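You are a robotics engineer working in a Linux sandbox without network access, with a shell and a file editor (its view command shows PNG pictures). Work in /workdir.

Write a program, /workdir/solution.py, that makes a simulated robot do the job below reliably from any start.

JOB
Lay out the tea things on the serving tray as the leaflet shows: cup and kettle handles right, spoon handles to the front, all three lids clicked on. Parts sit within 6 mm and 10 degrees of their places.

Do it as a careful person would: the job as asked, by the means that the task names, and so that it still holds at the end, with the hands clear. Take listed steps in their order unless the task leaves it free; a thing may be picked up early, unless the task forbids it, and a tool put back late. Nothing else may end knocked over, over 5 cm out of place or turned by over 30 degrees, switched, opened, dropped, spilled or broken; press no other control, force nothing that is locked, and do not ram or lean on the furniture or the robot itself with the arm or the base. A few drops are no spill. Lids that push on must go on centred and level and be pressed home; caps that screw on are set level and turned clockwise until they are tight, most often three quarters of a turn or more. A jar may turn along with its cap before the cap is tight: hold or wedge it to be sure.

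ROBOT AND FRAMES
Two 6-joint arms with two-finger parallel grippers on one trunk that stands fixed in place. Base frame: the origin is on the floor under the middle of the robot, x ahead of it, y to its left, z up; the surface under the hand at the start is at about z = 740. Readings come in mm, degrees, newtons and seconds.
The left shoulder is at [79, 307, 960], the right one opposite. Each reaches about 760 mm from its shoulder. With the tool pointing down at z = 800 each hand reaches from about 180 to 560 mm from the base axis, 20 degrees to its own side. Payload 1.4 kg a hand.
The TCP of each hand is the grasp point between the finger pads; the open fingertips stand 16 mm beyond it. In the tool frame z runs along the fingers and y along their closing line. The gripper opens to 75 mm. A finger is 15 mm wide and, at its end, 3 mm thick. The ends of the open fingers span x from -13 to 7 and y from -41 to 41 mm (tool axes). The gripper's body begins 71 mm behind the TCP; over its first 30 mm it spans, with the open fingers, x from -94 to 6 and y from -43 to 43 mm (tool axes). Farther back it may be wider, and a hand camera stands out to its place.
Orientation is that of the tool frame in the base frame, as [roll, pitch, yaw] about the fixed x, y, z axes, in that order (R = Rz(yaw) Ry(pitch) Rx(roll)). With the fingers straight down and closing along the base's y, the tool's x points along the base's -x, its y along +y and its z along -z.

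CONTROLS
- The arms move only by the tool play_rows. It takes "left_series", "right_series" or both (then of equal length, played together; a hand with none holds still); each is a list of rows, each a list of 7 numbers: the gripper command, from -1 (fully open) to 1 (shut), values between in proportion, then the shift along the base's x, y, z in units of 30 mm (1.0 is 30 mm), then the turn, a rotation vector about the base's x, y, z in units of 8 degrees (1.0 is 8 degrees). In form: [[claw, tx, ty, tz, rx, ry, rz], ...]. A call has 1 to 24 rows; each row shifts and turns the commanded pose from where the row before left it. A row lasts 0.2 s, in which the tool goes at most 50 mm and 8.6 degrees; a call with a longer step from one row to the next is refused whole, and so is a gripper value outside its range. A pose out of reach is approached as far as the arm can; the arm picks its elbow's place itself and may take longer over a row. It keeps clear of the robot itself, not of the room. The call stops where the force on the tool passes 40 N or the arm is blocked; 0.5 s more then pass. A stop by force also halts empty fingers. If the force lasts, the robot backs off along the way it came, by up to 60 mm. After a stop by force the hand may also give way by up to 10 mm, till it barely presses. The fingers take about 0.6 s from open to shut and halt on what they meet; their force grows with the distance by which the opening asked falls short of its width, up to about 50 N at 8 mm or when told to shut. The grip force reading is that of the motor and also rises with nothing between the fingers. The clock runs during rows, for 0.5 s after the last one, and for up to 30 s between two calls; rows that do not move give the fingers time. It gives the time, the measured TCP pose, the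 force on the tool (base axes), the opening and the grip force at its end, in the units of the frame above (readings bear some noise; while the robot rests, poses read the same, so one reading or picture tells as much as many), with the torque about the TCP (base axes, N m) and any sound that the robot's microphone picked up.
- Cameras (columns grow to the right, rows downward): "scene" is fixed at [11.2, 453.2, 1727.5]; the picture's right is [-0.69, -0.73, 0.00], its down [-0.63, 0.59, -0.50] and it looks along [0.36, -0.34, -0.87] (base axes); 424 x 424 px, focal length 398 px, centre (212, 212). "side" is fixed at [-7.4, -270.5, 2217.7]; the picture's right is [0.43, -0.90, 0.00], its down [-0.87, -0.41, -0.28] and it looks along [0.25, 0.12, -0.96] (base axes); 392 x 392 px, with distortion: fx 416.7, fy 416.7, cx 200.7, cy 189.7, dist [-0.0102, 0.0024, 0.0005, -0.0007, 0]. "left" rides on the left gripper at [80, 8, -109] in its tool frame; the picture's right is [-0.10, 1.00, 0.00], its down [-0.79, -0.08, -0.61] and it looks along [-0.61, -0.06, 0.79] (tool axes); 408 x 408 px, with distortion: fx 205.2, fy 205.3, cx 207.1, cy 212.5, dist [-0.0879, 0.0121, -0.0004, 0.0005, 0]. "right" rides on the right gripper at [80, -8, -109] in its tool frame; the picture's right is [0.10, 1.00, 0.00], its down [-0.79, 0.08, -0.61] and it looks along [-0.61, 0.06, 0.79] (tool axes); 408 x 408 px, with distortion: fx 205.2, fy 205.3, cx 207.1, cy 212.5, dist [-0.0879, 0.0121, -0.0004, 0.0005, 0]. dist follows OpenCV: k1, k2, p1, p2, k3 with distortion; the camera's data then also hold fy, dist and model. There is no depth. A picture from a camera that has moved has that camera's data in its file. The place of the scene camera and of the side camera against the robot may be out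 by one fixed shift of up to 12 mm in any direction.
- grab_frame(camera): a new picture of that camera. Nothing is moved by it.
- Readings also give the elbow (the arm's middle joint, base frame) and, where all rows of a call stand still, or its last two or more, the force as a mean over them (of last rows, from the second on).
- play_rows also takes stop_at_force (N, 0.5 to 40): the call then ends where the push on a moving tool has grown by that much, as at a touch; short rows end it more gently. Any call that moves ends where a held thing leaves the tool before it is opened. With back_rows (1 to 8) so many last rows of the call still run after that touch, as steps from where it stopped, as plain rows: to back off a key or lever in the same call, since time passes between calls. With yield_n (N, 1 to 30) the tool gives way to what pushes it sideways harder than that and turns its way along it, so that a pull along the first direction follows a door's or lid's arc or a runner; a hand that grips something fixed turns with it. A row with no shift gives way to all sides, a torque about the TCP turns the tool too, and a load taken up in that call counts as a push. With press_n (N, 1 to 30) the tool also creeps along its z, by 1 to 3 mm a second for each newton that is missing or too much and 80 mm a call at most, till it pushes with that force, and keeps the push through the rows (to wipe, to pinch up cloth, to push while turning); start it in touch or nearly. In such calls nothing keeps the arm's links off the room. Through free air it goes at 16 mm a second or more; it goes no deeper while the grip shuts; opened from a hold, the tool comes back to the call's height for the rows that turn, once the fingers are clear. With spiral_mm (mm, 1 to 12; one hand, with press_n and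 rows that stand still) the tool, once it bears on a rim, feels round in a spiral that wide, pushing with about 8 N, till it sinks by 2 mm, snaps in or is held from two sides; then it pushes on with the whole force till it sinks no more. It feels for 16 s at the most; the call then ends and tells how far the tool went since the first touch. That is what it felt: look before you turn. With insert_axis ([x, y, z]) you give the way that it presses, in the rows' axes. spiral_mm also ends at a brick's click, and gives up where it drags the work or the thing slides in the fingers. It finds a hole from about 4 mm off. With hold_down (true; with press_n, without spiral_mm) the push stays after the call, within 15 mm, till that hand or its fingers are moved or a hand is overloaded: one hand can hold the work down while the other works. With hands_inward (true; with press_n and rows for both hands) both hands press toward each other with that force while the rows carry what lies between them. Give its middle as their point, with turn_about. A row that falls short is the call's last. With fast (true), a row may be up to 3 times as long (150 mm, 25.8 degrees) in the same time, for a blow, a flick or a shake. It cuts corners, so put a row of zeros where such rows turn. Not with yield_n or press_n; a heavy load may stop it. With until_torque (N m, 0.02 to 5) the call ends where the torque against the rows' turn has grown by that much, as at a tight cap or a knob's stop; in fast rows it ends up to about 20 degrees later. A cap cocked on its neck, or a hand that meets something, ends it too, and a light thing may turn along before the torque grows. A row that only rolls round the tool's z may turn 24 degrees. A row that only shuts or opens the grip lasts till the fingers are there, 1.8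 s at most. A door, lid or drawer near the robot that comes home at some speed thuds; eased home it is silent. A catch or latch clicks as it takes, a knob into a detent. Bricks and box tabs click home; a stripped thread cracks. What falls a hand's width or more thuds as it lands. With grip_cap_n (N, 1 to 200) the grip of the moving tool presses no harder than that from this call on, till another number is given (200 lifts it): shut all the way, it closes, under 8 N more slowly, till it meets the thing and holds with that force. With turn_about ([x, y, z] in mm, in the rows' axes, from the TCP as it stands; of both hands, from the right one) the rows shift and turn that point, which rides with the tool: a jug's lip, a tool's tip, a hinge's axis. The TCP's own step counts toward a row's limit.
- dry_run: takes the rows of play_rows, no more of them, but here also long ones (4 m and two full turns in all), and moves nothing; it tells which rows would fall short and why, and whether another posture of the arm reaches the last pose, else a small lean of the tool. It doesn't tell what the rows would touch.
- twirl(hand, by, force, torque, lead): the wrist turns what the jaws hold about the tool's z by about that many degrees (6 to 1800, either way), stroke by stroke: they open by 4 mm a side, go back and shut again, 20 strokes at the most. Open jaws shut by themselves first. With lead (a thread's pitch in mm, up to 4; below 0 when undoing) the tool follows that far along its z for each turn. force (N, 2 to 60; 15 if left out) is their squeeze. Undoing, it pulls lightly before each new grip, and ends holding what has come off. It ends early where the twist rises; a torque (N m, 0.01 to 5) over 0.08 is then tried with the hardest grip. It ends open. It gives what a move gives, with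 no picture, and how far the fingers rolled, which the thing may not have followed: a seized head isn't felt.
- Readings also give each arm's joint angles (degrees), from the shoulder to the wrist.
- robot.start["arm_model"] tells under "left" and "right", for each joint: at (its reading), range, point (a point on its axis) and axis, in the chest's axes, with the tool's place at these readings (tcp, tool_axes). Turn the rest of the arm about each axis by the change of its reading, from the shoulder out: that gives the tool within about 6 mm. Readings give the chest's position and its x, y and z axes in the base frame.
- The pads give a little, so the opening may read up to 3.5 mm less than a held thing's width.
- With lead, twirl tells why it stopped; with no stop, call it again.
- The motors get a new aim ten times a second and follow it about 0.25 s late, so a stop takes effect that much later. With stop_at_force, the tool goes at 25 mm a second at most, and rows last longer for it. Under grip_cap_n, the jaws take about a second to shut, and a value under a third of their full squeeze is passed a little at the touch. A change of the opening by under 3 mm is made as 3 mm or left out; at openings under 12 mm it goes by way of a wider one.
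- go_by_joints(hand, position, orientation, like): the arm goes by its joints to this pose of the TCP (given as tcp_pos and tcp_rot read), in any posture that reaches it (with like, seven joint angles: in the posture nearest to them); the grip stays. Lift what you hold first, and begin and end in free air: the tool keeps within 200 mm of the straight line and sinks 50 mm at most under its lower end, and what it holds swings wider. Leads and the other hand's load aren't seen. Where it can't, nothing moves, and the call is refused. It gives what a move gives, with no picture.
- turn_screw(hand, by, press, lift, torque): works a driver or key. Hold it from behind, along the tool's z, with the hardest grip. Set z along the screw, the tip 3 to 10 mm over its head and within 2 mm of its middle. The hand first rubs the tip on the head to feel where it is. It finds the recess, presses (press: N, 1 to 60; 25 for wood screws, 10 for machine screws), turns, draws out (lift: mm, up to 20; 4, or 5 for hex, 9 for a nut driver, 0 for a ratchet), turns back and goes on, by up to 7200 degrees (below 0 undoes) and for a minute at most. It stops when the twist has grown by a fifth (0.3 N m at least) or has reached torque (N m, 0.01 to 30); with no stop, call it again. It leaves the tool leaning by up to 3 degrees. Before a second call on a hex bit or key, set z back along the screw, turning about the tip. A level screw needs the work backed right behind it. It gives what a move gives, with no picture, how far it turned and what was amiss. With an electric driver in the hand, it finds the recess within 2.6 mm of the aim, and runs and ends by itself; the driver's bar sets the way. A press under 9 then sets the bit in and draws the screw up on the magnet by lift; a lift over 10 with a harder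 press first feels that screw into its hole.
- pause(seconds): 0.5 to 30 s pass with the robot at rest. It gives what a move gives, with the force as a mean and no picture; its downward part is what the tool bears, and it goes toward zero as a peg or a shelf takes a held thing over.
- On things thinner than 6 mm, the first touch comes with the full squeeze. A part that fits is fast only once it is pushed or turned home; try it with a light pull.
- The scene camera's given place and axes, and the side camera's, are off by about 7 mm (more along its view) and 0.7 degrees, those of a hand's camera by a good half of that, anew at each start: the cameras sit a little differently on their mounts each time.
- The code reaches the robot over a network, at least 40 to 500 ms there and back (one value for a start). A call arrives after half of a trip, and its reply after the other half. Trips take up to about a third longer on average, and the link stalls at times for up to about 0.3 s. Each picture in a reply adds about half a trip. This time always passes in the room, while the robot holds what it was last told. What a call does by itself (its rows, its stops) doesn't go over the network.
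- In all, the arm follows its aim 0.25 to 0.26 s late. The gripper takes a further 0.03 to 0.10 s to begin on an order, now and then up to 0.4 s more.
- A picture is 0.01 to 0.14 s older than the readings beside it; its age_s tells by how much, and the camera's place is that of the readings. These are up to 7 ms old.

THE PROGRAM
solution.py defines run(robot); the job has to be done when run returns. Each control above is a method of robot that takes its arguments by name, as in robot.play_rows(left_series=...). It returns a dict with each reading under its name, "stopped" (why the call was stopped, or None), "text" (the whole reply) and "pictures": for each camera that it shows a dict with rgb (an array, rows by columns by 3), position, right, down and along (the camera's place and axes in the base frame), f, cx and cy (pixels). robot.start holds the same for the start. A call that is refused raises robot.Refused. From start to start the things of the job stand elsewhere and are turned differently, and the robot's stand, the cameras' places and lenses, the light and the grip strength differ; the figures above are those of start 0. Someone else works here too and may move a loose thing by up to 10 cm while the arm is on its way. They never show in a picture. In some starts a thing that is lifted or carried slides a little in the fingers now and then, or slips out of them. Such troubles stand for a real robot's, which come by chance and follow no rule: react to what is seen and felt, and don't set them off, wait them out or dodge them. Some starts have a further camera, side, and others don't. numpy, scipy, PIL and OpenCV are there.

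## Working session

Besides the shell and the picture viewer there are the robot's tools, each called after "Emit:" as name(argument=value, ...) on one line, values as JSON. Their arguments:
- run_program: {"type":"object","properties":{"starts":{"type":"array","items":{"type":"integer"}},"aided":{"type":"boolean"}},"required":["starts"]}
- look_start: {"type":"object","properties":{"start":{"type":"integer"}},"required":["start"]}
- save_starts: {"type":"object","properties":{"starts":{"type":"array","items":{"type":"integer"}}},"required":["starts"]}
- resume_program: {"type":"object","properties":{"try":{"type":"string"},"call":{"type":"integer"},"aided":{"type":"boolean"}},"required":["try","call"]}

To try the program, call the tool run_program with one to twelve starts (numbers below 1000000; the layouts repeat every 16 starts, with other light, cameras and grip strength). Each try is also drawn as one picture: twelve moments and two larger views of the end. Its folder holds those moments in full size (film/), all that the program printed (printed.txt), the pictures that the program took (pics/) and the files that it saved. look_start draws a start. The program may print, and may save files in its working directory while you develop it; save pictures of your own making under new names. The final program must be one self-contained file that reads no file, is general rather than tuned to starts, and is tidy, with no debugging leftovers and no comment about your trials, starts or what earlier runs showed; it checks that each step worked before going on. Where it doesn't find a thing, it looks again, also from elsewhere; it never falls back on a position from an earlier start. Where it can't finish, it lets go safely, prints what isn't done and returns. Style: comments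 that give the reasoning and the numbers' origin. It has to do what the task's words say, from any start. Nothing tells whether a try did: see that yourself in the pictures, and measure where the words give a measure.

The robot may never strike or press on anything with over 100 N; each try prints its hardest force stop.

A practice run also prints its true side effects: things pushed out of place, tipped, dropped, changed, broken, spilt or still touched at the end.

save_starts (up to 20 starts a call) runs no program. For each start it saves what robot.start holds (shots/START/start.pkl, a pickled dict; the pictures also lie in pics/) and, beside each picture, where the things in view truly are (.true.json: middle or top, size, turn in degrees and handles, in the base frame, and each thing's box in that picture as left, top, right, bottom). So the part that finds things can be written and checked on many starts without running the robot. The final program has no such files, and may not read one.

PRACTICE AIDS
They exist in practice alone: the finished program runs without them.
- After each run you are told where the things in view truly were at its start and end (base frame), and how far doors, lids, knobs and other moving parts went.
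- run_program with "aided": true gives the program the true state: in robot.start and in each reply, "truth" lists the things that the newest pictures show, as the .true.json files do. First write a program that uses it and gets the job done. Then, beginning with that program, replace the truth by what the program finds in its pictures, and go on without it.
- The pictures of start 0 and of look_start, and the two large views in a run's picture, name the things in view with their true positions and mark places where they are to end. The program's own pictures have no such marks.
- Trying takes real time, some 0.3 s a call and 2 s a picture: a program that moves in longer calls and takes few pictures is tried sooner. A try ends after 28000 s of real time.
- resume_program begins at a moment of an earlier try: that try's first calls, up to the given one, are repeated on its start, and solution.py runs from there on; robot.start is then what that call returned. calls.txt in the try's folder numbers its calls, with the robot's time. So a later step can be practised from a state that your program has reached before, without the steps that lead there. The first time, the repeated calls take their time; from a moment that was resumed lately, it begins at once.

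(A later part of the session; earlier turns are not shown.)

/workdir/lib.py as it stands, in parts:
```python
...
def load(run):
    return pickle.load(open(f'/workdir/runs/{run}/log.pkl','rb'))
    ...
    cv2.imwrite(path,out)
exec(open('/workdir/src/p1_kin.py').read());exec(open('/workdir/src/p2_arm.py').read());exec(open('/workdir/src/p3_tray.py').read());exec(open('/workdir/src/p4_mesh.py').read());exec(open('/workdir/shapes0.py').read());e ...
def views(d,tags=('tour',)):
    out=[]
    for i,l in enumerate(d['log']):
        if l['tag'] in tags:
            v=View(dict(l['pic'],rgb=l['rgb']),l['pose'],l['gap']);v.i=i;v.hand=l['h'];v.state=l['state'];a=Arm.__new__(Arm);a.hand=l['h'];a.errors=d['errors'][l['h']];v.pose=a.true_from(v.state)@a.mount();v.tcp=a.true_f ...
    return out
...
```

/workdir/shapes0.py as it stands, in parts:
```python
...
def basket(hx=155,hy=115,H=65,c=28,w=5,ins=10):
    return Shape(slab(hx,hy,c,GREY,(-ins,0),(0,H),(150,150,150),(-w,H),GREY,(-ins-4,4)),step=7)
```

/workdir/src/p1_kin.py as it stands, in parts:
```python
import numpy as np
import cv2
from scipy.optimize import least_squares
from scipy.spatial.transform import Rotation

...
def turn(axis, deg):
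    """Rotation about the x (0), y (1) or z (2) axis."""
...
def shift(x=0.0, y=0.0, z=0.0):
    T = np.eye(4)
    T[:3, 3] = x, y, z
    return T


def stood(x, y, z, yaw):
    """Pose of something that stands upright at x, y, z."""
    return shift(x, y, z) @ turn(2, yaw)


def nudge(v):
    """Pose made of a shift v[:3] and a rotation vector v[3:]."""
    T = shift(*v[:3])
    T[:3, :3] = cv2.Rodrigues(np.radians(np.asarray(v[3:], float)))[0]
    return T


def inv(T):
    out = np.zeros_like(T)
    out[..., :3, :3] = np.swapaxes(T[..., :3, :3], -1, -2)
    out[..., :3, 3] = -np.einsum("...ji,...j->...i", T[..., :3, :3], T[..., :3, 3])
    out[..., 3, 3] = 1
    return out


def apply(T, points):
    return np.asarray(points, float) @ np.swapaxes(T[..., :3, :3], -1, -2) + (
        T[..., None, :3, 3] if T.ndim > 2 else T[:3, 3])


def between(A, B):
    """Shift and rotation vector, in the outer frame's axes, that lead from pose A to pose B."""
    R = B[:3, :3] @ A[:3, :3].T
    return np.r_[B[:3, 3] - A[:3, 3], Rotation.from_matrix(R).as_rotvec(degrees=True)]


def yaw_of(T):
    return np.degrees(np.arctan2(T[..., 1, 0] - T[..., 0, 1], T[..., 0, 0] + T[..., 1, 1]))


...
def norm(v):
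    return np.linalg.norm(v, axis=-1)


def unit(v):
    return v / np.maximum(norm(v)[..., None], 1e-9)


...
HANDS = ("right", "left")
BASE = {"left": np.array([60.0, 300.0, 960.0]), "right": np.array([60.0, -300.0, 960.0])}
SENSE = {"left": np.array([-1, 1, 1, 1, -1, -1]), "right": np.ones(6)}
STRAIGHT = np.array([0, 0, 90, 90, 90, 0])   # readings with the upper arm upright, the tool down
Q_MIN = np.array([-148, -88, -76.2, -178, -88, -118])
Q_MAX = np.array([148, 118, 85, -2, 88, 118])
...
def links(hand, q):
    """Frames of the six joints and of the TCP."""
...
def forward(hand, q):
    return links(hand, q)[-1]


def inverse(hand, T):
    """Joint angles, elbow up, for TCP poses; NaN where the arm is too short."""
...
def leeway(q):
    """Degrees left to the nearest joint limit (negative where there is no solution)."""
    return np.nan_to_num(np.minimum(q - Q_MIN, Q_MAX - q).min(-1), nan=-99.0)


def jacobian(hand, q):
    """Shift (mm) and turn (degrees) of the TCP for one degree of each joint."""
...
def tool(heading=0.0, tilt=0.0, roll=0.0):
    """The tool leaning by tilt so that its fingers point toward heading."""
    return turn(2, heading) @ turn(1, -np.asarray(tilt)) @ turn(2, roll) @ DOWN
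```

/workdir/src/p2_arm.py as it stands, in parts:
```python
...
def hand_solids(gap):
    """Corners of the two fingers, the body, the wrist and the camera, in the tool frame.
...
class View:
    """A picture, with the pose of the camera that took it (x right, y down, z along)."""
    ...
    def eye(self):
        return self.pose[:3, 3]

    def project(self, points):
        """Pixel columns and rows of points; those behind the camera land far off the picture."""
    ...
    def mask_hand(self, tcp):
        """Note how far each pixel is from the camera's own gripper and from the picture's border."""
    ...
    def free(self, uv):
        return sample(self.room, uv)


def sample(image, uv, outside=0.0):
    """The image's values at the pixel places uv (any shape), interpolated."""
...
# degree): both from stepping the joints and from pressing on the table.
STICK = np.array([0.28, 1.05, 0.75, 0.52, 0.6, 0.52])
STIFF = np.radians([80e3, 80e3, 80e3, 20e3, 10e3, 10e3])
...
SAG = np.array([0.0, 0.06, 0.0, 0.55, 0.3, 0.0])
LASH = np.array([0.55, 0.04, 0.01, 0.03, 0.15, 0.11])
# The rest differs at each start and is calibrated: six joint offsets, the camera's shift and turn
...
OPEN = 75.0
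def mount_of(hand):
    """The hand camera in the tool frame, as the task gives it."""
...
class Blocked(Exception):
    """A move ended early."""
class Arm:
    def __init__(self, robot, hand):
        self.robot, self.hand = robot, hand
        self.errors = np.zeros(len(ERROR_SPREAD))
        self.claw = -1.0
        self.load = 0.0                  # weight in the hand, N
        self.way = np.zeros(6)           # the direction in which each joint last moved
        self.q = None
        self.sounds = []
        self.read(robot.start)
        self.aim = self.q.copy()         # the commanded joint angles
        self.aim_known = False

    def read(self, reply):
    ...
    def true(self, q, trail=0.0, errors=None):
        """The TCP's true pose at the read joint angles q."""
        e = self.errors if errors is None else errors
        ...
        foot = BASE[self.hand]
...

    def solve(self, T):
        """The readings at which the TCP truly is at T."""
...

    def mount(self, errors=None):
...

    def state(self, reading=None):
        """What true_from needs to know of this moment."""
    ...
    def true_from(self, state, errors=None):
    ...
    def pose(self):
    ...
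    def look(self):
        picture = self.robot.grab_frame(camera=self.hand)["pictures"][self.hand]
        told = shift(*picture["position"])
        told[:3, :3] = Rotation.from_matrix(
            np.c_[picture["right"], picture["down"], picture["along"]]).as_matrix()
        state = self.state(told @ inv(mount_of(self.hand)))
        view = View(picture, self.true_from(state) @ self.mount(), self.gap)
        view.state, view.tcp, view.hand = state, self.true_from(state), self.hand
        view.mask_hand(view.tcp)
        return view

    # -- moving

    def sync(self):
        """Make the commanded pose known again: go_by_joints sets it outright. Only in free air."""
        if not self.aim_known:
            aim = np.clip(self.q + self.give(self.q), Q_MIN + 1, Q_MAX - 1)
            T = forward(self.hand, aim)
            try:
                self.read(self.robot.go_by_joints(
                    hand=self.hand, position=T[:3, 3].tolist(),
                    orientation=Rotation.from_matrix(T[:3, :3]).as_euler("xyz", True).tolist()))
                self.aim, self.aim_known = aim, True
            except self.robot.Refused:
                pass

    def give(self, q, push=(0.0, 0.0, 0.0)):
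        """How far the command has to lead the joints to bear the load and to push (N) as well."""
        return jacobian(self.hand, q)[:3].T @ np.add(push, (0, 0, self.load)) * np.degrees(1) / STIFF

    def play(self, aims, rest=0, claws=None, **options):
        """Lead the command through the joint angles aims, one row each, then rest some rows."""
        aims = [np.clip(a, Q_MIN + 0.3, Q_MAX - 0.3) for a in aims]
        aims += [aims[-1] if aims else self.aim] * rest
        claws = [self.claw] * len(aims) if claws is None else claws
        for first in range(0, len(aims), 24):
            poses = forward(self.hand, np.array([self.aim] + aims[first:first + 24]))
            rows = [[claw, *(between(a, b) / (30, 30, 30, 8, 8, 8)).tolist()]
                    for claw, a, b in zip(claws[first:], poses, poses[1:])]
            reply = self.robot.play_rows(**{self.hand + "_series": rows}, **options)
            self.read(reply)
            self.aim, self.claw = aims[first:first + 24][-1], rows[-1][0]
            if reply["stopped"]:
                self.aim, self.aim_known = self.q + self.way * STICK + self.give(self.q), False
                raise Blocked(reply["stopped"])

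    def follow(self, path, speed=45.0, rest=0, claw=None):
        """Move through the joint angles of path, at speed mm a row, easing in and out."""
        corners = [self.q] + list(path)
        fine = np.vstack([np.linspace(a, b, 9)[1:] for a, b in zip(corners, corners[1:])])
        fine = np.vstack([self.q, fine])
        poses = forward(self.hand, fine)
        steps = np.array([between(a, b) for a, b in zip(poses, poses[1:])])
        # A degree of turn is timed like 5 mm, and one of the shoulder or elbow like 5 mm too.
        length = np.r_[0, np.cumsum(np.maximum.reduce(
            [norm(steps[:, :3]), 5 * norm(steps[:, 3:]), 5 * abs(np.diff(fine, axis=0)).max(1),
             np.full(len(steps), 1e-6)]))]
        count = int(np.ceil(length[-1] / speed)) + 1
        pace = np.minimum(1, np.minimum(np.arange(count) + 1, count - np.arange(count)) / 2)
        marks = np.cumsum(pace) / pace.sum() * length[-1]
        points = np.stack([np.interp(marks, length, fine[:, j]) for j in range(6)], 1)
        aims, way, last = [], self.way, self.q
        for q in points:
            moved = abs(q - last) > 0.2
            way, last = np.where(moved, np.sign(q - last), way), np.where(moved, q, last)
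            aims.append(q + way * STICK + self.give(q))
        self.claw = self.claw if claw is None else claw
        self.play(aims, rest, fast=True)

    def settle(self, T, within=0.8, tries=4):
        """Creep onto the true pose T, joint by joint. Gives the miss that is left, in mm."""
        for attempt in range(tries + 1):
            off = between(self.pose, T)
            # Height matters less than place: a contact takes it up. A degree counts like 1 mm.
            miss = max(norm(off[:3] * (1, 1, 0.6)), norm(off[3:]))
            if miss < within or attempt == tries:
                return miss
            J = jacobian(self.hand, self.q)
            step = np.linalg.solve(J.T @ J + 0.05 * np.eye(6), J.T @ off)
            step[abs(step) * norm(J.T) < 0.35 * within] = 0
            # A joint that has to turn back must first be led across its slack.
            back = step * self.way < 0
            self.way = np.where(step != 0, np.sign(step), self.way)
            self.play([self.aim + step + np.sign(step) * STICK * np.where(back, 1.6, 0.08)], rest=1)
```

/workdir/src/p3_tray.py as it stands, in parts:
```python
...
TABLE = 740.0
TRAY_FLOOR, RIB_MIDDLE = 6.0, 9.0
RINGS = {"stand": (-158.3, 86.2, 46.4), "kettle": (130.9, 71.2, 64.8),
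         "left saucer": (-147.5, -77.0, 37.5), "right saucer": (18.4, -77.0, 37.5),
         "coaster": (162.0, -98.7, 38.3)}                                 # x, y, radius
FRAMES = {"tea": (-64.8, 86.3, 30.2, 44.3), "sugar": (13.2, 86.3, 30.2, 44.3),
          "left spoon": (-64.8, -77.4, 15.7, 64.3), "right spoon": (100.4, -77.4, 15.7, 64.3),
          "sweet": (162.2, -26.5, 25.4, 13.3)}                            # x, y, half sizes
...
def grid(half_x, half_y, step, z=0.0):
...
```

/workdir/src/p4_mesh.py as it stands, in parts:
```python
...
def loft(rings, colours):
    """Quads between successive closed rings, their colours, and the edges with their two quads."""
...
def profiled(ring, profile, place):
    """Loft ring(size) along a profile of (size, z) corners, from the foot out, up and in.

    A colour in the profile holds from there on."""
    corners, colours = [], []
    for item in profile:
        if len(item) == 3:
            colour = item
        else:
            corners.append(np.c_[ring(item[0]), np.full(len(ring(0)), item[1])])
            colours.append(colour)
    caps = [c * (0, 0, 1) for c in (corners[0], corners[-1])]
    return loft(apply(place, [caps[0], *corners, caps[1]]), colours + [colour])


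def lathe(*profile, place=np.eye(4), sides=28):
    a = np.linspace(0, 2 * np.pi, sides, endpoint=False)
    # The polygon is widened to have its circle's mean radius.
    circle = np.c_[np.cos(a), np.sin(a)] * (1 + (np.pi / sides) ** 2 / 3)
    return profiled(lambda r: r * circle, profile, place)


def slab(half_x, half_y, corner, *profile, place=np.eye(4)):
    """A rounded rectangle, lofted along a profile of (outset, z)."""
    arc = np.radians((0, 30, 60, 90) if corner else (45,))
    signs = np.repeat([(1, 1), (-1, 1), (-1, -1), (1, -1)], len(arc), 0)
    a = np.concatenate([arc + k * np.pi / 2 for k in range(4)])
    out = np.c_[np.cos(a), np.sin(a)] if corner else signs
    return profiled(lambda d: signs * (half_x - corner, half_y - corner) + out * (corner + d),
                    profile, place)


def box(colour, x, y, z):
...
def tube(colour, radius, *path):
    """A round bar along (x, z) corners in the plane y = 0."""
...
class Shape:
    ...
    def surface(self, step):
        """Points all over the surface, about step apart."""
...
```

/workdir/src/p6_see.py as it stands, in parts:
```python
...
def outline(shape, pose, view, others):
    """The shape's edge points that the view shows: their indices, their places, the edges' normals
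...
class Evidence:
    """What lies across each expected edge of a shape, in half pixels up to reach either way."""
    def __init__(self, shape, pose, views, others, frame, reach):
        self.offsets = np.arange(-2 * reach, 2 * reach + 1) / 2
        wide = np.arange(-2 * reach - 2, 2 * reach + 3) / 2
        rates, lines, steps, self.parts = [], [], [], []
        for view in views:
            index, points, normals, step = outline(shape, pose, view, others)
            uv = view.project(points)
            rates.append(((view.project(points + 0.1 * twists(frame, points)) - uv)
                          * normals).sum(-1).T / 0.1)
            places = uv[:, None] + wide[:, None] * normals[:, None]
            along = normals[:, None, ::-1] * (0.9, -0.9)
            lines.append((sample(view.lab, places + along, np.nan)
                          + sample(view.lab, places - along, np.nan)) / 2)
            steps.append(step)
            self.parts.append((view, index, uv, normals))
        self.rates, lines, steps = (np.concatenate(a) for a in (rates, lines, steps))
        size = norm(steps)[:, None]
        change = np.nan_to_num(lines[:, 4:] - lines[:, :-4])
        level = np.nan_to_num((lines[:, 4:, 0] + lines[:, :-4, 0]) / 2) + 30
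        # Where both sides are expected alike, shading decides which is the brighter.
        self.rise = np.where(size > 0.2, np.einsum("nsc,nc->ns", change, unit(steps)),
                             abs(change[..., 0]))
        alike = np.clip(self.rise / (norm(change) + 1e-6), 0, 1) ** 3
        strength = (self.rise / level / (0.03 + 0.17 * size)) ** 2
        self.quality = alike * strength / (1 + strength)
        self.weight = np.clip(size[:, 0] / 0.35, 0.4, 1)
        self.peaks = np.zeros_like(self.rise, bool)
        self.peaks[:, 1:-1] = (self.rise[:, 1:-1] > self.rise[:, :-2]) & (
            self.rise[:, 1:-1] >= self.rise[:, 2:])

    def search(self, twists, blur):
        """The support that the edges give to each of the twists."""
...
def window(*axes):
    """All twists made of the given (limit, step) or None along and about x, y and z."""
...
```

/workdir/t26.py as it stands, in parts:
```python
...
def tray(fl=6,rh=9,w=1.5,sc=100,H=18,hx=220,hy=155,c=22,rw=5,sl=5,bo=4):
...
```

View /workdir/v/a.png

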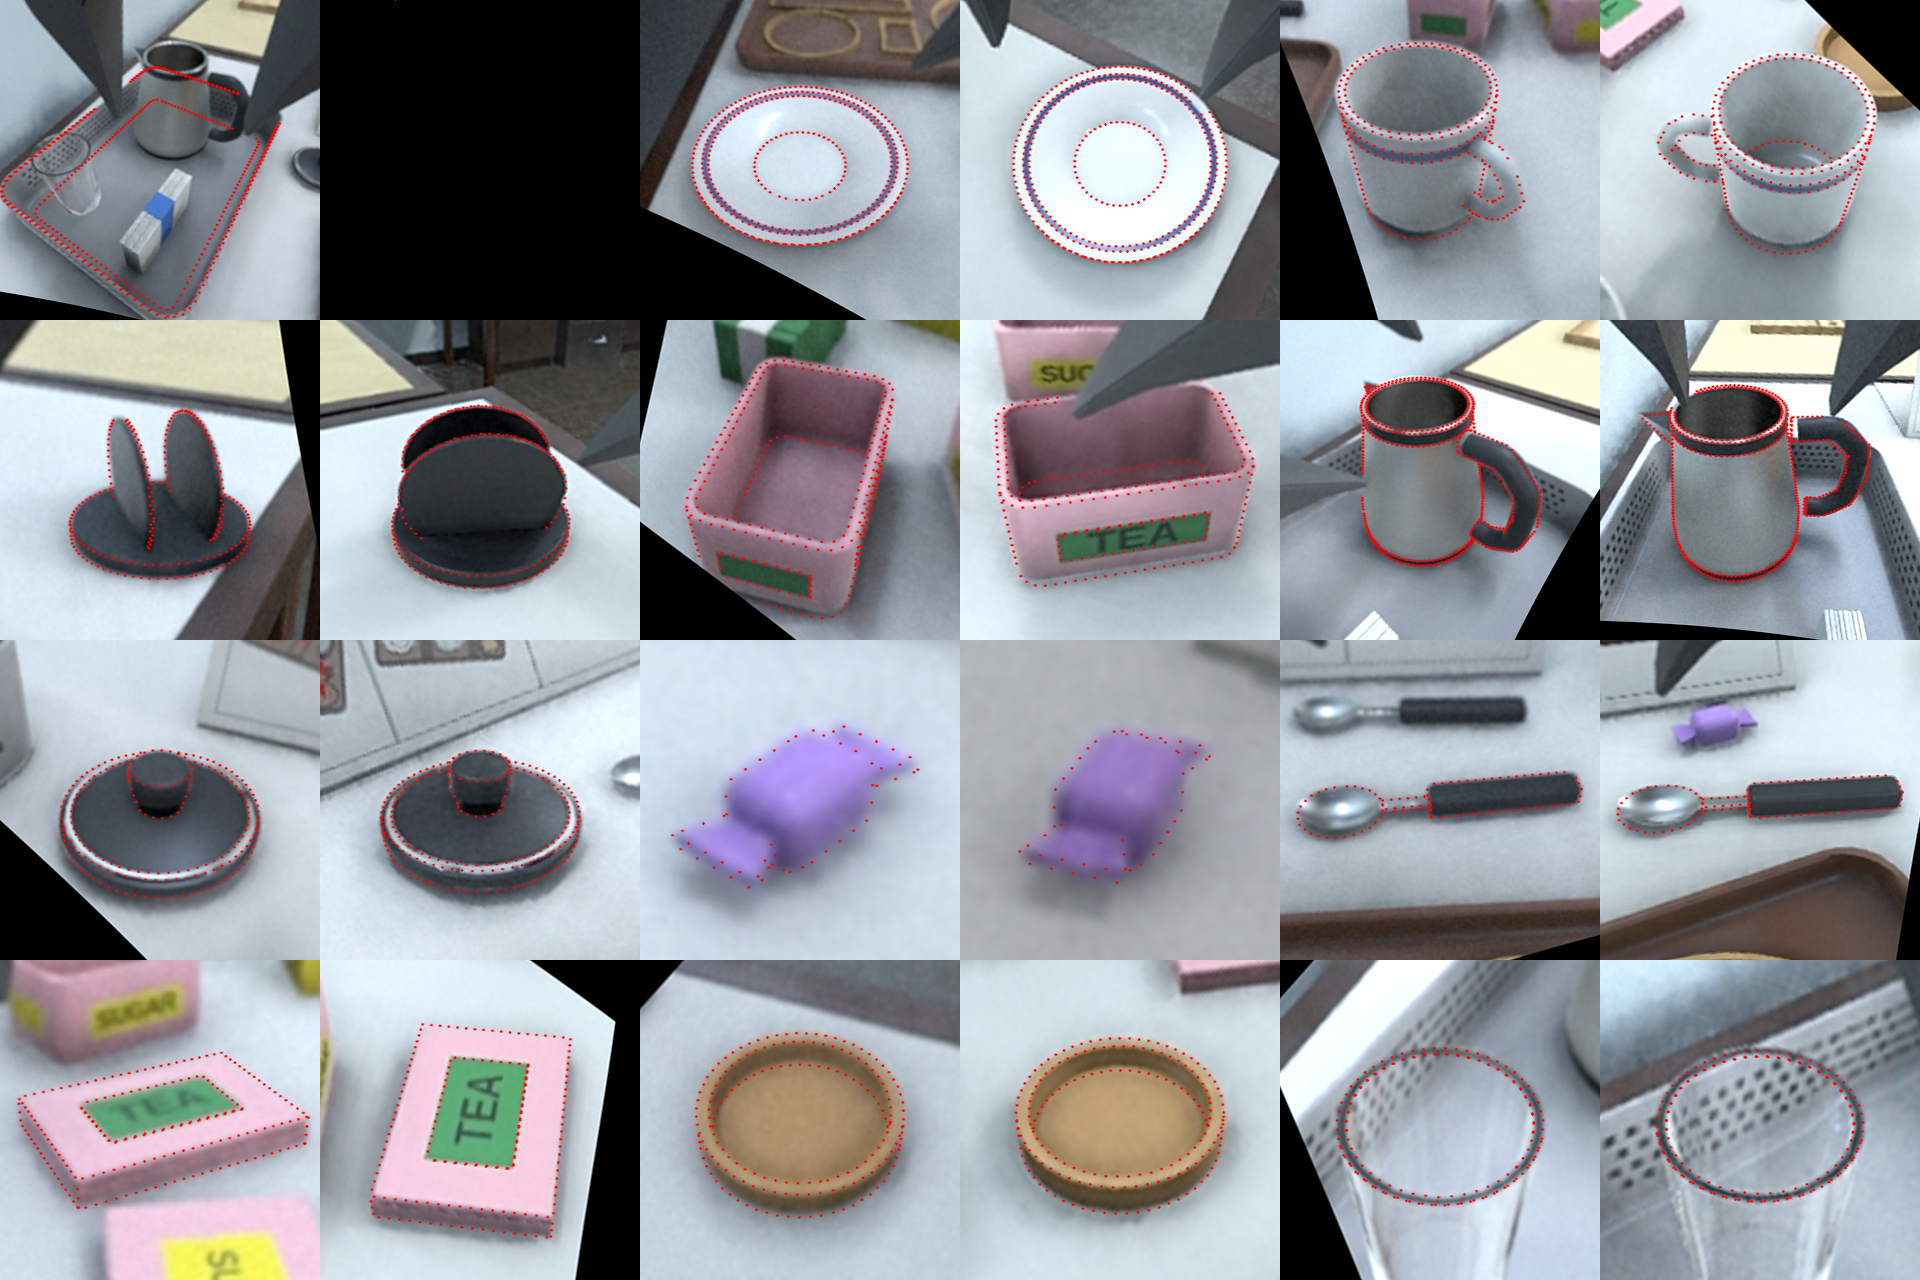

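```bash
cd /workdir; cat > src/p5_parts.py <<'E'


# ----------------------------------------------------------------------------------------------
# The things. Sizes and colours were measured in close-ups. Each frame has its origin under the
# thing's middle (under the axis of a cup or kettle), with x toward a handle.
# ----------------------------------------------------------------------------------------------

WHITE, GLAZE, GREY, STEEL, BLACK = (200,) * 3, (230,) * 3, (120,) * 3, (140,) * 3, (45,) * 3
PINK, GREEN, YELLOW = (205, 150, 170), (55, 120, 70), (195, 180, 45)
BLUE, PURPLE, CORK = (70, 100, 170), (160, 110, 200), (175, 130, 80)
BROWN, GOLD = (105, 68, 60), (165, 135, 75)


def rib(ring):
    return loft([np.c_[ring(d), np.full(len(ring(d)), z)] for d, z in
                 ((2.4, 5), (2.4, 7), (1.4, RIB_TOP), (-1.4, RIB_TOP), (-2.4, 7), (-2.4, 5))], GOLD)


def tray_shape():
    corners = np.array([(1, 1), (-1, 1), (-1, -1), (1, -1)])
    return Shape(slab(220, 154, 19, BROWN, (-4, 0), (0, 16), (-1, 18), (-4, 18), (-10, TRAY_FLOOR)),
                 *[rib(lambda d: circle(28) * (r + d) + (x, y)) for x, y, r in RINGS.values()],
                 *[rib(lambda d: corners * (a + d, b + d) + (x, y)) for x, y, a, b in FRAMES.values()],
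                 step=7)


def leaflet_shape():
    """An A3 sheet that leans back by 30 degrees, with its eight pictures of the tray."""
    sheet, print_ = turn(0, 60), np.array([(44, 17), (-38, 28), (-48, -17), (34, -29)])
    middles = [(x, 191) for x in (-147, -47, 53, 153)] + [(-147, 61), (-47, 61), (53, 76)]
    return Shape(slab(210, 148.5, 0, GLAZE, (0, -2), (0, 0), place=sheet @ shift(0, 148.5)),
                 *[profiled(lambda d: print_ + m, ((140, 115, 105), (0, 0), (0, 0.3)), sheet)
                   for m in middles],
                 slab(43.5, 30.5, 0, BROWN, (0, 0), (0, 0.3), place=sheet @ shift(148.5, 71.5)),
                 box(WHITE, (-210, 210), (150, 300), (0, 250)), step=9)


def tub_shape(label):
    return Shape(slab(25.8, 40, 8, PINK, (-0.8, 0), (0, 40), (-2.8, 40), (170, 115, 135), (-3.4, 2.5)),
                 *[box(label, (x - 0.3, x + 0.3), (-24.6, 24.6), (12.3, 25.8)) for x in (-25.5, 25.5)],
                 *[box(label, (-14.8, 14.8), (y - 0.3, y + 0.3), (12.3, 25.8)) for y in (-39.7, 39.7)])


def pack_shape(colour):
    return Shape(box(colour, (-19.7, 19.7), (-32, 32), (0, 33)),
                 box(GLAZE, (-7.1, 7.1), (-32.3, 32.3), (0, 33.3)))


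def lid_shape(label):
    return Shape(box(PINK, (-29.5, 29.5), (-43.2, 43.2), (0, 11)),
                 box(label, (-14.7, 14.7), (-25.5, 25.5), (10.8, 11.2)))


def stand_shape():
    oval = shift(z=26) @ turn(0, 90) @ np.diag([36, 30, 1, 1])
    return Shape(lathe(BLACK, (42, 0), (42, 6.6)),
                 *[lathe(BLACK, (1, y - 1), (1, y + 1), place=oval, sides=20) for y in (-15, 15)])


def kettle_shape():
    return Shape(lathe(BLACK, (58, 0), (59, 7), STEEL, (60, 12), (58, 36), (40.8, 122), BLACK,
                       (40.8, 132), WHITE, (37.2, 132), (35, 35, 35), (54, 36), (54, 8)),
                 tube(BLACK, 8.8, (45, 117), (74, 119), (97, 101), (102, 76), (97, 49), (78, 35), (64, 35)),
                 loft([[(-40, 0, 115)] * 3, [(-40, 12, 122), (-40, -12, 122), (-46, 0, 98)],
                       [(-66, 0, 124)] * 3], STEEL), step=4.5)


def cup_shape():
    return Shape(lathe(GLAZE, (24.5, 0), (27.5, 3), (29.8, 51), BLUE, (29.9, 55.6), GLAZE,
                       (30, 62.3), (27.6, 62.3), WHITE, (26, 10), (90, 90, 90)),
                 tube(GLAZE, 3.7, (28, 52), (40, 54), (47, 49), (51.5, 39), (46, 27), (38, 21), (26, 20)))


def glass_shape():
    """All that shows of the glass for sure is its dark rim."""
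    return Shape(loft([np.c_[circle(28) * r, np.full(28, z)] for r, z in
                       ((27.4, 91), (30, 91), (30, 92), (27.4, 92), (27.4, 91), (30, 91))], BLACK))


def sweet_shape():
    corners = np.array([(0, 1, 1), (0, -1, 1), (0, -1, -1), (0, 1, -1)])
    wing = [corners * (0, y, z) + (x, 0, 7) for x, y, z in
            ((10, 0, 0), (10, 4, 2), (20.3, 8.5, 1), (20.3, 0, 0))]
    return Shape(slab(11.2, 8.1, 4, PURPLE, (-3, 0), (0, 3), (0, 11.5), (-3, 14.5)),
                 *[loft(apply(turn(2, a), wing), PURPLE) for a in (0, 180)], step=2.5)


def spoon_shape():
    return Shape(slab(6, 31.7, 0, BLACK, (-1, 0), (0, 2), (0, 9.3), (-1.5, 11), place=shift(0, -26.8)),
                 box(STEEL, (-2.5, 2.5), (5, 25), (4, 6)),
                 lathe(STEEL, (0.6, 0), (1, 5), (0.6, 7), sides=16,
                       place=shift(0, 41.7) @ np.diag([12, 17, 1, 1])))


# -- ways to take hold

TILTS = (-35, -20, 0, 15, 28, 38, 46, 52, 57)     # positive with the camera below


def pinches(width, spots, headings, tilts=TILTS, skews=(), spare=22):
    """Grasps with the fingers upright on two sides: (open pose, shut pose, width, opening, cost).

    A spot is (x, y, height of the fingertips, cost). A skew grasp comes down turned away from the
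    thing's sides, and turns the thing into line as it shuts."""
    grasps = []
    for (x, y, low, cost), heading, tilt in itertools.product(spots, headings, tilts):
        T = tool(heading, tilt)
        pad, tips = apply(T, (-3, 0, 8)), apply(T, [(7, 0, 16), (-13, 0, 16)])
        T[:3, 3] = x - pad[0], y - pad[1], low - tips[:, 2].min()
        cost += (tilt / (38 if tilt > 0 else 25)) ** 2
        grasps.append((T, T, width, min(width + spare, OPEN), cost))
        for skew in skews if tilt > 25 else ():
            for sign in (-1, 1):
                grasps.append((stood(x, y, 0, sign * skew) @ shift(-x, -y) @ T, T, width,
                               min(width + spare + skew, OPEN), cost + 2 + skew / 8))
    return grasps


def rim_pinches():
    """The saucer is wider than the jaws: one finger slides under its rim, the other lies on it."""
    grasps = []
    for tilt, roll in itertools.product((62, 56, 50), (90, -90)):
        T = tool(0, tilt, roll)
        up = T[:3, 1] * np.sign(T[2, 1])
        T[:3, 3] = (-45.5, 0, 1.2) + up * (3 + 18 / 2) - 16 * T[:3, 2] + 3 * T[:3, 0]
        grasps.append((T, T, 3.5, 18, (62 - tilt) / 5))
    return grasps


class Kind:
    """period: the turn after which it is the same again (0 if round); level: the height of its
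    clearest outline; foot: the radius that it stands within; weight and squeeze in N."""

    def __init__(self, name, shape, period, level, foot=0, weight=0, squeeze=0, grasps=(), count=1):
        self.name, self.shape, self.period, self.level = name, shape, period, level
        self.foot, self.weight, self.squeeze, self.count = foot, weight, squeeze, count
        self.turns = turn(2, np.arange(0, 360, period or 15))
        self.skin = shape.surface(1.8).astype(np.float32)
        if grasps:
            opens, shuts, self.widths, self.openings, self.costs = map(np.array, zip(*grasps))
            self.opens, self.shuts = self.turns @ opens[:, None], self.turns @ shuts[:, None]
            self.skew = abs(opens - shuts).max((1, 2)) > 0
            self.bulk = shape.surface(9)
            self.bulk = np.r_[self.bulk, self.bulk[::2] * (1, 1, 0)]


def make_kinds():
    kinds = [
        Kind("tray", tray_shape(), 360, 18),
        Kind("leaflet", leaflet_shape(), 360, 0),
        Kind("basket", Shape(slab(156.5, 116.5, 26, GREY, (-10, 0), (0, 62.5), STEEL, (-3, 62.5), GREY,
                                  (-13, 4)), step=7), 180, 62),
        Kind("stand", stand_shape(), 180, 6, 42, 1.0, 25, pinches(
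            32, [(0, 0, 26, 0), (-14, 0, 30, 1.5), (-24, 0, 26, 3)], (0,), skews=(20, 35))
            + pinches(32, [(0, 0, 26, 0)], (180,), (-20, 0))[:0]),
        Kind("kettle", kettle_shape(), 360, 132, 60, 3.0, 50, [
            grasp for a in (-120, -90, -60, 60, 90, 120) for grasp in pinches(
                3.6, [(*(39 * circle(12)[a // 30]), 118, 0)], (a - 90, a + 90), (-15, 0, 15, 28), spare=24)]),
        Kind("napkin pack", Shape(box(WHITE, (-50, 50), (-10.5, 10.5), (0, 66)),
                                  box(BLUE, (-12.8, 12.8), (-10.8, 10.8), (0, 66.3))),
             180, 66, 51, 0.3, 15, pinches(21, [(0, 0, 52, 0)], (0,), TILTS[:6])),
        Kind("kettle lid", Shape(lathe(BLACK, (36, 0), (39, 4), (39, 11), WHITE, (35.2, 12), BLACK,
                                       (8.5, 15), (12, 26), (11.5, 31))),
             0, 12, 37, 0.4, 40, pinches(23, [(0, 0, 16.5, 0)], (0,), spare=28)),
        Kind("coaster", Shape(lathe(CORK, (34, 0), (34, 13), (29.8, 13), (29.8, 3))),
             0, 13, 34, 0.2, 15, pinches(68, [(0, 0, 5, 0)], (0,))),
        Kind("sweet", sweet_shape(), 180, 9, 22, 0.1, 10,
             pinches(16, [(0, 0, 5, 0)], (0,), skews=(20, 35))),
        Kind("saucer", Shape(lathe(GLAZE, (33, 0), (34, 4), (58, 14), (58, 16.5), (52.8, 16.5), BLUE,
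                                   (50, 15.4), GLAZE, (27.6, 7.5), (26, 5), sides=36)),
             0, 16, 34, 1.2, 45, rim_pinches(), count=2),
        Kind("spoon", spoon_shape(), 360, 9, 60, 0.2, 25, pinches(
            12, [(0, -12, 2.5, 0), (0, -30, 2.5, 1), (0, -48, 2.5, 2.5)], (-90, 90), skews=(20, 35),
            spare=18), count=2),
        Kind("glass", glass_shape(), 0, 92, 26, 1.2, 20, pinches(60, [(0, 0, 70, 0)], (0,))),
        Kind("cup", cup_shape(), 360, 62, 26, 1.2, 25, pinches(
            60, [(0, 0, 40, 0)], (0, 20, 40, -20, -40, 180, 160, 140, 200, 220)), count=2)]
    for name, colour in (("tea", GREEN), ("sugar", YELLOW)):
        kinds += [
            Kind(name + " tub", tub_shape(colour), 180, 40, 45, 0.4, 20, pinches(
                52, [(0, 0, 21, 0), (0, -16, 24, 1.5), (0, -27, 26, 3)], (90,), skews=(15, 28))),
            Kind(name + " pack", pack_shape(colour), 180, 33, 38, 0.3, 15, pinches(
                39.5, [(0, 0, 23, 0), (0, -14, 23, 1.5), (0, -24, 23, 3)], (90,), skews=(20, 35))
                + pinches(64, [(0, 0, 23, 1), (-11, 0, 23, 3)], (0,))),
            Kind(name + " lid", lid_shape(colour), 180, 11, 52, 0.2, 40, pinches(
                59, [(0, 0, 2, 0), (0, -25, 2, 4)], (90,), skews=(12,)))]
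    return {kind.name: kind for kind in kinds}


class Thing:
    def __init__(self, kind, pose):
        self.kind, self.pose = kind, pose
        self.place = None        # the place of the leaflet's plan that it has been laid in

    @property
    def body(self):
        return self.kind.shape, self.pose

    @property
    def middle(self):
        return apply(self.pose, self.kind.shape.middle)
E
python3 - <<'E'
import re
s=open('/workdir/src/p5_parts.py').read()
s=s.replace('''skews=(20, 35))
            + pinches(32, [(0, 0, 26, 0)], (180,), (-20, 0))[:0]),''','''skews=(20, 35))),''')
open('/workdir/src/p5_parts.py','w').write(s)
s=open('/workdir/src/p4_mesh.py').read()
a=s.index('def lathe');b=s.index('def slab')
s=s[:a]+'''def circle(sides):
    """A polygon whose mean radius is one."""
    a = np.linspace(0, 2 * np.pi, sides, endpoint=False)
    return np.c_[np.cos(a), np.sin(a)] * (1 + (np.pi / sides) ** 2 / 3)


def lathe(*profile, place=np.eye(4), sides=28):
    return profiled(lambda r: r * circle(sides), profile, place)


'''+s[b:]
s=s.replace("    caps = [c * (0, 0, 1) for c in (corners[0], corners[-1])]\n","    caps = [np.broadcast_to(c.mean(0), c.shape) for c in (corners[0], corners[-1])]\n")
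open('/workdir/src/p4_mesh.py','w').write(s)
s=open('/workdir/src/p1_kin.py').read()
s=s.replace("import numpy as np\nimport cv2\nfrom scipy.optimize import least_squares\n","import itertools\n\nimport cv2\nimport numpy as np\nfrom scipy import fft\n")
open('/workdir/src/p1_kin.py','w').write(s)
s=open('/workdir/src/p3_tray.py').read()
s=s.replace("TRAY_FLOOR, RIB_MIDDLE = 6.0, 9.0","TRAY_FLOOR, RIB_MIDDLE, RIB_TOP = 6.0, 10.8, 11.5")
open('/workdir/src/p3_tray.py','w').write(s)
s=open('/workdir/src/p6_see.py').read()
s=s.replace('''            steps.append(step)
''','''            steps.append(step)
            heights.append(shape.points[index, 2])
''').replace("rates, lines, steps, self.parts = [], [], [], []","rates, lines, steps, heights, self.parts = [], [], [], [], []")
s=s.replace("self.rates, lines, steps = (np.concatenate(a) for a in (rates, lines, steps))","self.rates, lines, steps, heights = map(np.concatenate, (rates, lines, steps, heights))")
s=s.replace("        self.weight = np.clip(size[:, 0] / 0.35, 0.4, 1)\n","        # Faint edges count less, and so do those at the foot, where a shadow lies.\n        self.weight = np.clip(size[:, 0] / 0.35, 0.4, 1) * np.where(heights < 2.5, 0.3, 1)\n")
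s+='''

# -- finding things without a guess

CELL = 2.5


def plan_edges(kind):
    """The kind's level outline from above: points, and unit steps of colour along x and y."""
    view = View(dict(rgb=np.zeros((8, 8, 3)), f=500, cx=200, cy=200), shift(z=900) @ turn(0, 180))
    view.room = np.full((400, 400), 9, np.float32)
    ground = Shape(box((160, 160, 160), (-400, 400), (-400, 400), (-2, -1)), step=900)
    _, points, normals, steps = outline(kind.shape, np.eye(4), view, [(ground, np.eye(4))])
    keep = (abs(points[:, 2] - kind.level) < 5) & (norm(steps) > 0.1)
    return points[keep, :2], normals[keep] * (1, -1), unit(steps[keep])


def plan_gradients(views, plane):
    """The pictures' steps of colour, laid onto a level grid and averaged: an outline at just that
    height falls on the same cells in all of them."""
    total, count = np.zeros((2, *plane.shape), np.float32), np.zeros(plane.shape[:2], np.float32)
    for view in views:
        coarse = view.project(plane[::4, ::4]).astype(np.float32)
        uv = sample(coarse, np.stack(np.indices(plane.shape[:2])[::-1], -1) / 4, -99)
        lab = cv2.GaussianBlur(sample(view.lab, uv), (0, 0), 0.7)
        steps = np.array(np.gradient(lab, axis=(1, 0))) / (lab[..., :1] + 30)
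        rays = view.eye - plane
        weight = (view.free(uv) > 4) * (rays[..., 2] / norm(rays) ** 2 * 300).clip(0) ** 3
        total += steps * (weight / np.sqrt(np.square(steps).sum((0, 3)) + 0.03 ** 2))[..., None]
        count += weight
    return (total / (count + 0.02)[..., None]).transpose(0, 3, 1, 2)


def guesses(kind, views, middle, half, ground, yaws, most):
    """The likeliest upright poses of a kind within a rectangle of the table."""
    margin = kind.shape.radius
    plane = grid(half[0] + margin, half[1] + margin, CELL, ground + kind.level) + (*middle, 0)
    size = [fft.next_fast_len(n, True) for n in plane.shape[:2]]
    spectrum = fft.rfft2(plan_gradients(views, plane), size)
    points, normals, steps = plan_edges(kind)
    scores = []
    for yaw in yaws:
        R = turn(2, yaw)[:2, :2]
        column, row = np.round(-points @ R.T / CELL).astype(int).T
        pattern = np.zeros((*size, 2, 3), np.float32)
        np.add.at(pattern, (row, column), (normals @ R.T)[:, :, None] * steps[:, None])
        scores.append(fft.irfft2((spectrum * fft.rfft2(pattern.transpose(2, 3, 0, 1))).sum((0, 1)), size))
    scores = np.array(scores)[:, :plane.shape[0], :plane.shape[1]] / len(points)
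    best, found = scores.max(0) * (abs(plane[..., :2] - middle) < half).all(-1), []
    while len(found) < most and best.max() > 0.1:
        at = np.unravel_index(best.argmax(), best.shape)
        found.append((best[at], stood(*plane[at][:2], ground, yaws[scores[:, at[0], at[1]].argmax()])))
        best[norm(plane - plane[at]) < 0.45 * margin] = 0
    return found


def best_views(views, point, count=3):
    """The views that show the point nearest, and clear of the fingers."""
    def merit(view):
        far = norm(point - view.eye)
        return min(view.free(view.project(point)) * far / view.focal[0], 45) / far ** 1.5
    return [view for view in sorted(views, key=merit, reverse=True)[:count] if merit(view) > 0]


def best_turn(shape, pose, views, others, period):
    """Turn a thing whose body is round until its handle or plates fit as well."""
    twists_ = window((2, 2), (2, 2), None, None, None, (10, 5))

    def support(yaw):
        T = pose @ turn(2, yaw)
        seen = Evidence(shape, T, views, others, T, 10)
        if len(seen.weight) < 12:
            return -1e9, yaw
        gain = seen.search(twists_, 0.8)
        return gain.max() - 0.25 * seen.weight.sum(), yaw + twists_[gain.argmax(), 5]
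    return pose @ turn(2, max(support(yaw) for yaw in range(0, period, 20))[1])
'''
open('/workdir/src/p6_see.py','w').write(s)
E
cat > src/p7_plan.py <<'E'


# ----------------------------------------------------------------------------------------------
# Room to move: everything stands on the table, so a map of heights tells what is in the way
# ----------------------------------------------------------------------------------------------

MAP_ORIGIN, MAP_CELL, MAP_SIZE = np.array([40.0, -800.0]), 2.0, (470, 820)
MARGINS = np.array([1, 3, 5, 8, 12, 17, 24], np.float32)


def hand_points():
    """Points on the shut gripper, the side that each opens to, and the clearance it needs."""
    points, sides = [], []
    for solid, side, step in zip(hand_solids(0), (1, -1, 0, 0, 0), (7, 7, 13, 15, 12)):
        rings = np.array([solid[solid[:, 2] == z][[0, 1, 3, 2]] for z in np.unique(solid[:, 2])])
        middles = np.broadcast_to(rings.mean(1, keepdims=True), rings.shape)
        points.append(Shape(loft([middles[0], *rings, middles[1]], BLACK)).surface(step))
        points.append(solid)
        sides += [side] * (len(points[-2]) + len(solid))
    points = np.concatenate(points).astype(np.float32)
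    return points, np.array(sides, np.float32), np.minimum(0.4 + 0.07 * (16 - points[:, 2]), 7)


HAND_POINTS, HAND_SIDES, HAND_NEEDS = hand_points()


class Terrain:
    def __init__(self, things, unknown=None):
        """unknown: a function that marks the cells where nothing has been looked at yet."""
        x, y = (MAP_ORIGIN + MAP_CELL * np.stack(np.indices(MAP_SIZE), -1)).transpose(2, 0, 1)
        height = np.full(MAP_SIZE, TABLE, np.float32)
        if unknown:
            # Nothing is taller than the kettle, but for the leaflet at the back.
            height[unknown(x, y)] = TABLE + 140
            height = np.maximum(height, np.minimum(TABLE + (x - 580) * 1.73, TABLE + 260)).astype(np.float32)
        for thing in things:
            points = apply(thing.pose, thing.kind.skin)
            np.maximum.at(height, self.cells(points), points[:, 2].astype(np.float32))
            if thing.kind.name == "basket":
                # The room's wall runs along the far side of the basket.
                height[y > thing.pose[1, 3] + 150] = 1400
        # The robot's own board and its shoulders, as dry runs toward them showed.
        height[(x < 158) & (abs(y) < 442)] = 872
        height[(x < 120) & (abs(y) < 365)] = 1060
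        self.top = height
        # The highest thing within each of the margins.
        self.near = np.stack([cv2.dilate(height, cv2.getStructuringElement(
            cv2.MORPH_ELLIPSE, (2 * int(r / MAP_CELL) + 1,) * 2)) for r in MARGINS], -1)

    @staticmethod
    def cells(points):
        return tuple(np.clip((points[..., k] - MAP_ORIGIN[k]) / MAP_CELL + 0.5, 0, MAP_SIZE[k] - 1)
                     .astype(np.int32) for k in (0, 1))

    def clearance(self, points):
        """About how far the points are from anything, up to the widest margin."""
        i, j = self.cells(points)
        out = np.full(i.shape, MARGINS[-1])
        close = points[..., 2] - self.near[i, j, -1] < MARGINS[-1]
        above = points[close][:, 2:] - self.near[i[close], j[close]]
        out[close] = np.maximum(above, np.r_[-99, MARGINS[:-1]]).min(1)
        return out

    def room(self, arm, q, gaps):
        """For each posture: the least clearance beyond what is needed, and the same without the
        fingertips, which have to go close."""
        F = links(arm.hand, q)
        T = arm.true(q).astype(np.float32)
        points = apply(T, HAND_POINTS) + HAND_SIDES[:, None] * (
            T[:, :3, 1] * np.reshape(gaps, (-1, 1)).astype(np.float32) / 2)[:, None]
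        slack = self.clearance(points) - HAND_NEEDS
        # The forearm and wrist, as a chain of balls of 45 mm radius.
        joints = np.stack([F[4], F[3], 0.7 * F[3] + 0.3 * F[2]], 1)[..., :3, 3]
        balls = joints[:, :, None] + [(0, 0, -45), (30, 0, -30), (-30, 0, -30), (0, 30, -30), (0, -30, -30)]
        forearm = np.where(balls[..., 0] > 200, self.clearance(balls), 99).min((1, 2)) - 7
        return (np.minimum(slack.min(1), forearm),
                np.minimum(slack[:, HAND_POINTS[:, 2] < -25].min(1), forearm))


def within_reach(q):
    """Clear of the joints' limits, with the elbow bent enough to go some millimetres farther."""
    return (leeway(q) > 4) & (np.nan_to_num(q[..., 2], nan=-99) > Q_MIN[2] + 15)


def rate(arm, terrain, poses, gaps, entry=0.0):
    """What speaks against each pose as one to take or leave a thing in; inf if it can't be done.

    The hand comes from above, and for the last entry mm along its fingers."""
    shape = poses.shape[:-2]
    poses, gaps = poses.reshape(-1, 4, 4), np.broadcast_to(gaps, shape).ravel()
    cost = np.full(len(poses), np.inf)
    can = np.flatnonzero(leeway(inverse(arm.hand, poses)) > 0)
    q, above = arm.solve(poses[can]), arm.solve(shift(z=45) @ poses[can] @ shift(z=-entry))
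    keep = within_reach(q) & (leeway(above) > 2)
    can, q = can[keep], q[keep]
    for first in range(0, len(can), 400):
        some, at = can[first:first + 400], q[first:first + 400]
        tight, wide = terrain.room(arm, at, gaps[some])
        if entry:
            tight = np.minimum(tight, terrain.room(
                arm, np.nan_to_num(arm.solve(poses[some] @ shift(z=-entry))), gaps[some])[0])
        cost[some] = np.where(tight > -0.2, 5 / (1.5 + wide.clip(0)) + 6 / leeway(at)
                              + (25 / (at[:, 2] - Q_MIN[2])) ** 2 + (at[:, 4] / 70) ** 2, np.inf)
    return cost.reshape(shape)


def line(arm, start, end, step=20.0):
    """Joint angles that lead the tool straight from one true pose to another."""
    off = between(start, end)
    count = int(max(norm(off[:3]), 4 * norm(off[3:])) / step) + 1
    poses = np.array([nudge(off * k / count) for k in range(1, count + 1)])
    poses[:, :3, :3], poses[:, :3, 3] = poses[:, :3, :3] @ start[:3, :3], poses[:, :3, 3] + start[:3, 3]
    return arm.solve(poses)


def route(arm, terrain, goal, gap, carried=None):
    """Legs of joint angles to the true pose goal: straight up, across, and straight down.

    carried: points of a held thing, in the tool's frame."""
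    start, best = arm.pose, (-np.inf, None)
    top = max(start[2, 3], goal[2, 3])
    for height, lean in sorted(itertools.product((0, 20, 45, 75, 110, 150, 200), (0, 7, 15, 26)),
                               key=lambda option: option[0] + 12 * option[1]):
        legs = []
        for end, q in ((start, arm.q), (goal, arm.solve(goal))):
            rise = line(arm, end, shift(z=top + height - end[2, 3]) @ end)
            # As far up as the joints allow.
            legs.append(np.vstack([q, rise[:np.argmin(np.r_[leeway(rise) > 1, False])]]))
        corners = [legs[0][-1], legs[1][-1]]
        if lean:
            corners[1:1] = [np.clip(q + lean * np.array([0, -1, 0.2, 0.8, 0, 0]), Q_MIN + 2, Q_MAX - 2)
                            for q in corners]
        across = np.vstack([np.linspace(a, b, int(abs(b - a).max() / 2.5) + 2)
                            for a, b in zip(corners, corners[1:])])
        room = terrain.room(arm, across, gap)[0]
        if carried is not None:
            room = np.minimum(room, terrain.clearance(apply(arm.true(across), carried)).min(1) - 4)
        # The arm cuts corners by up to 12 mm when it is well under way.
        places = forward(arm.hand, across)[:, :3, 3]
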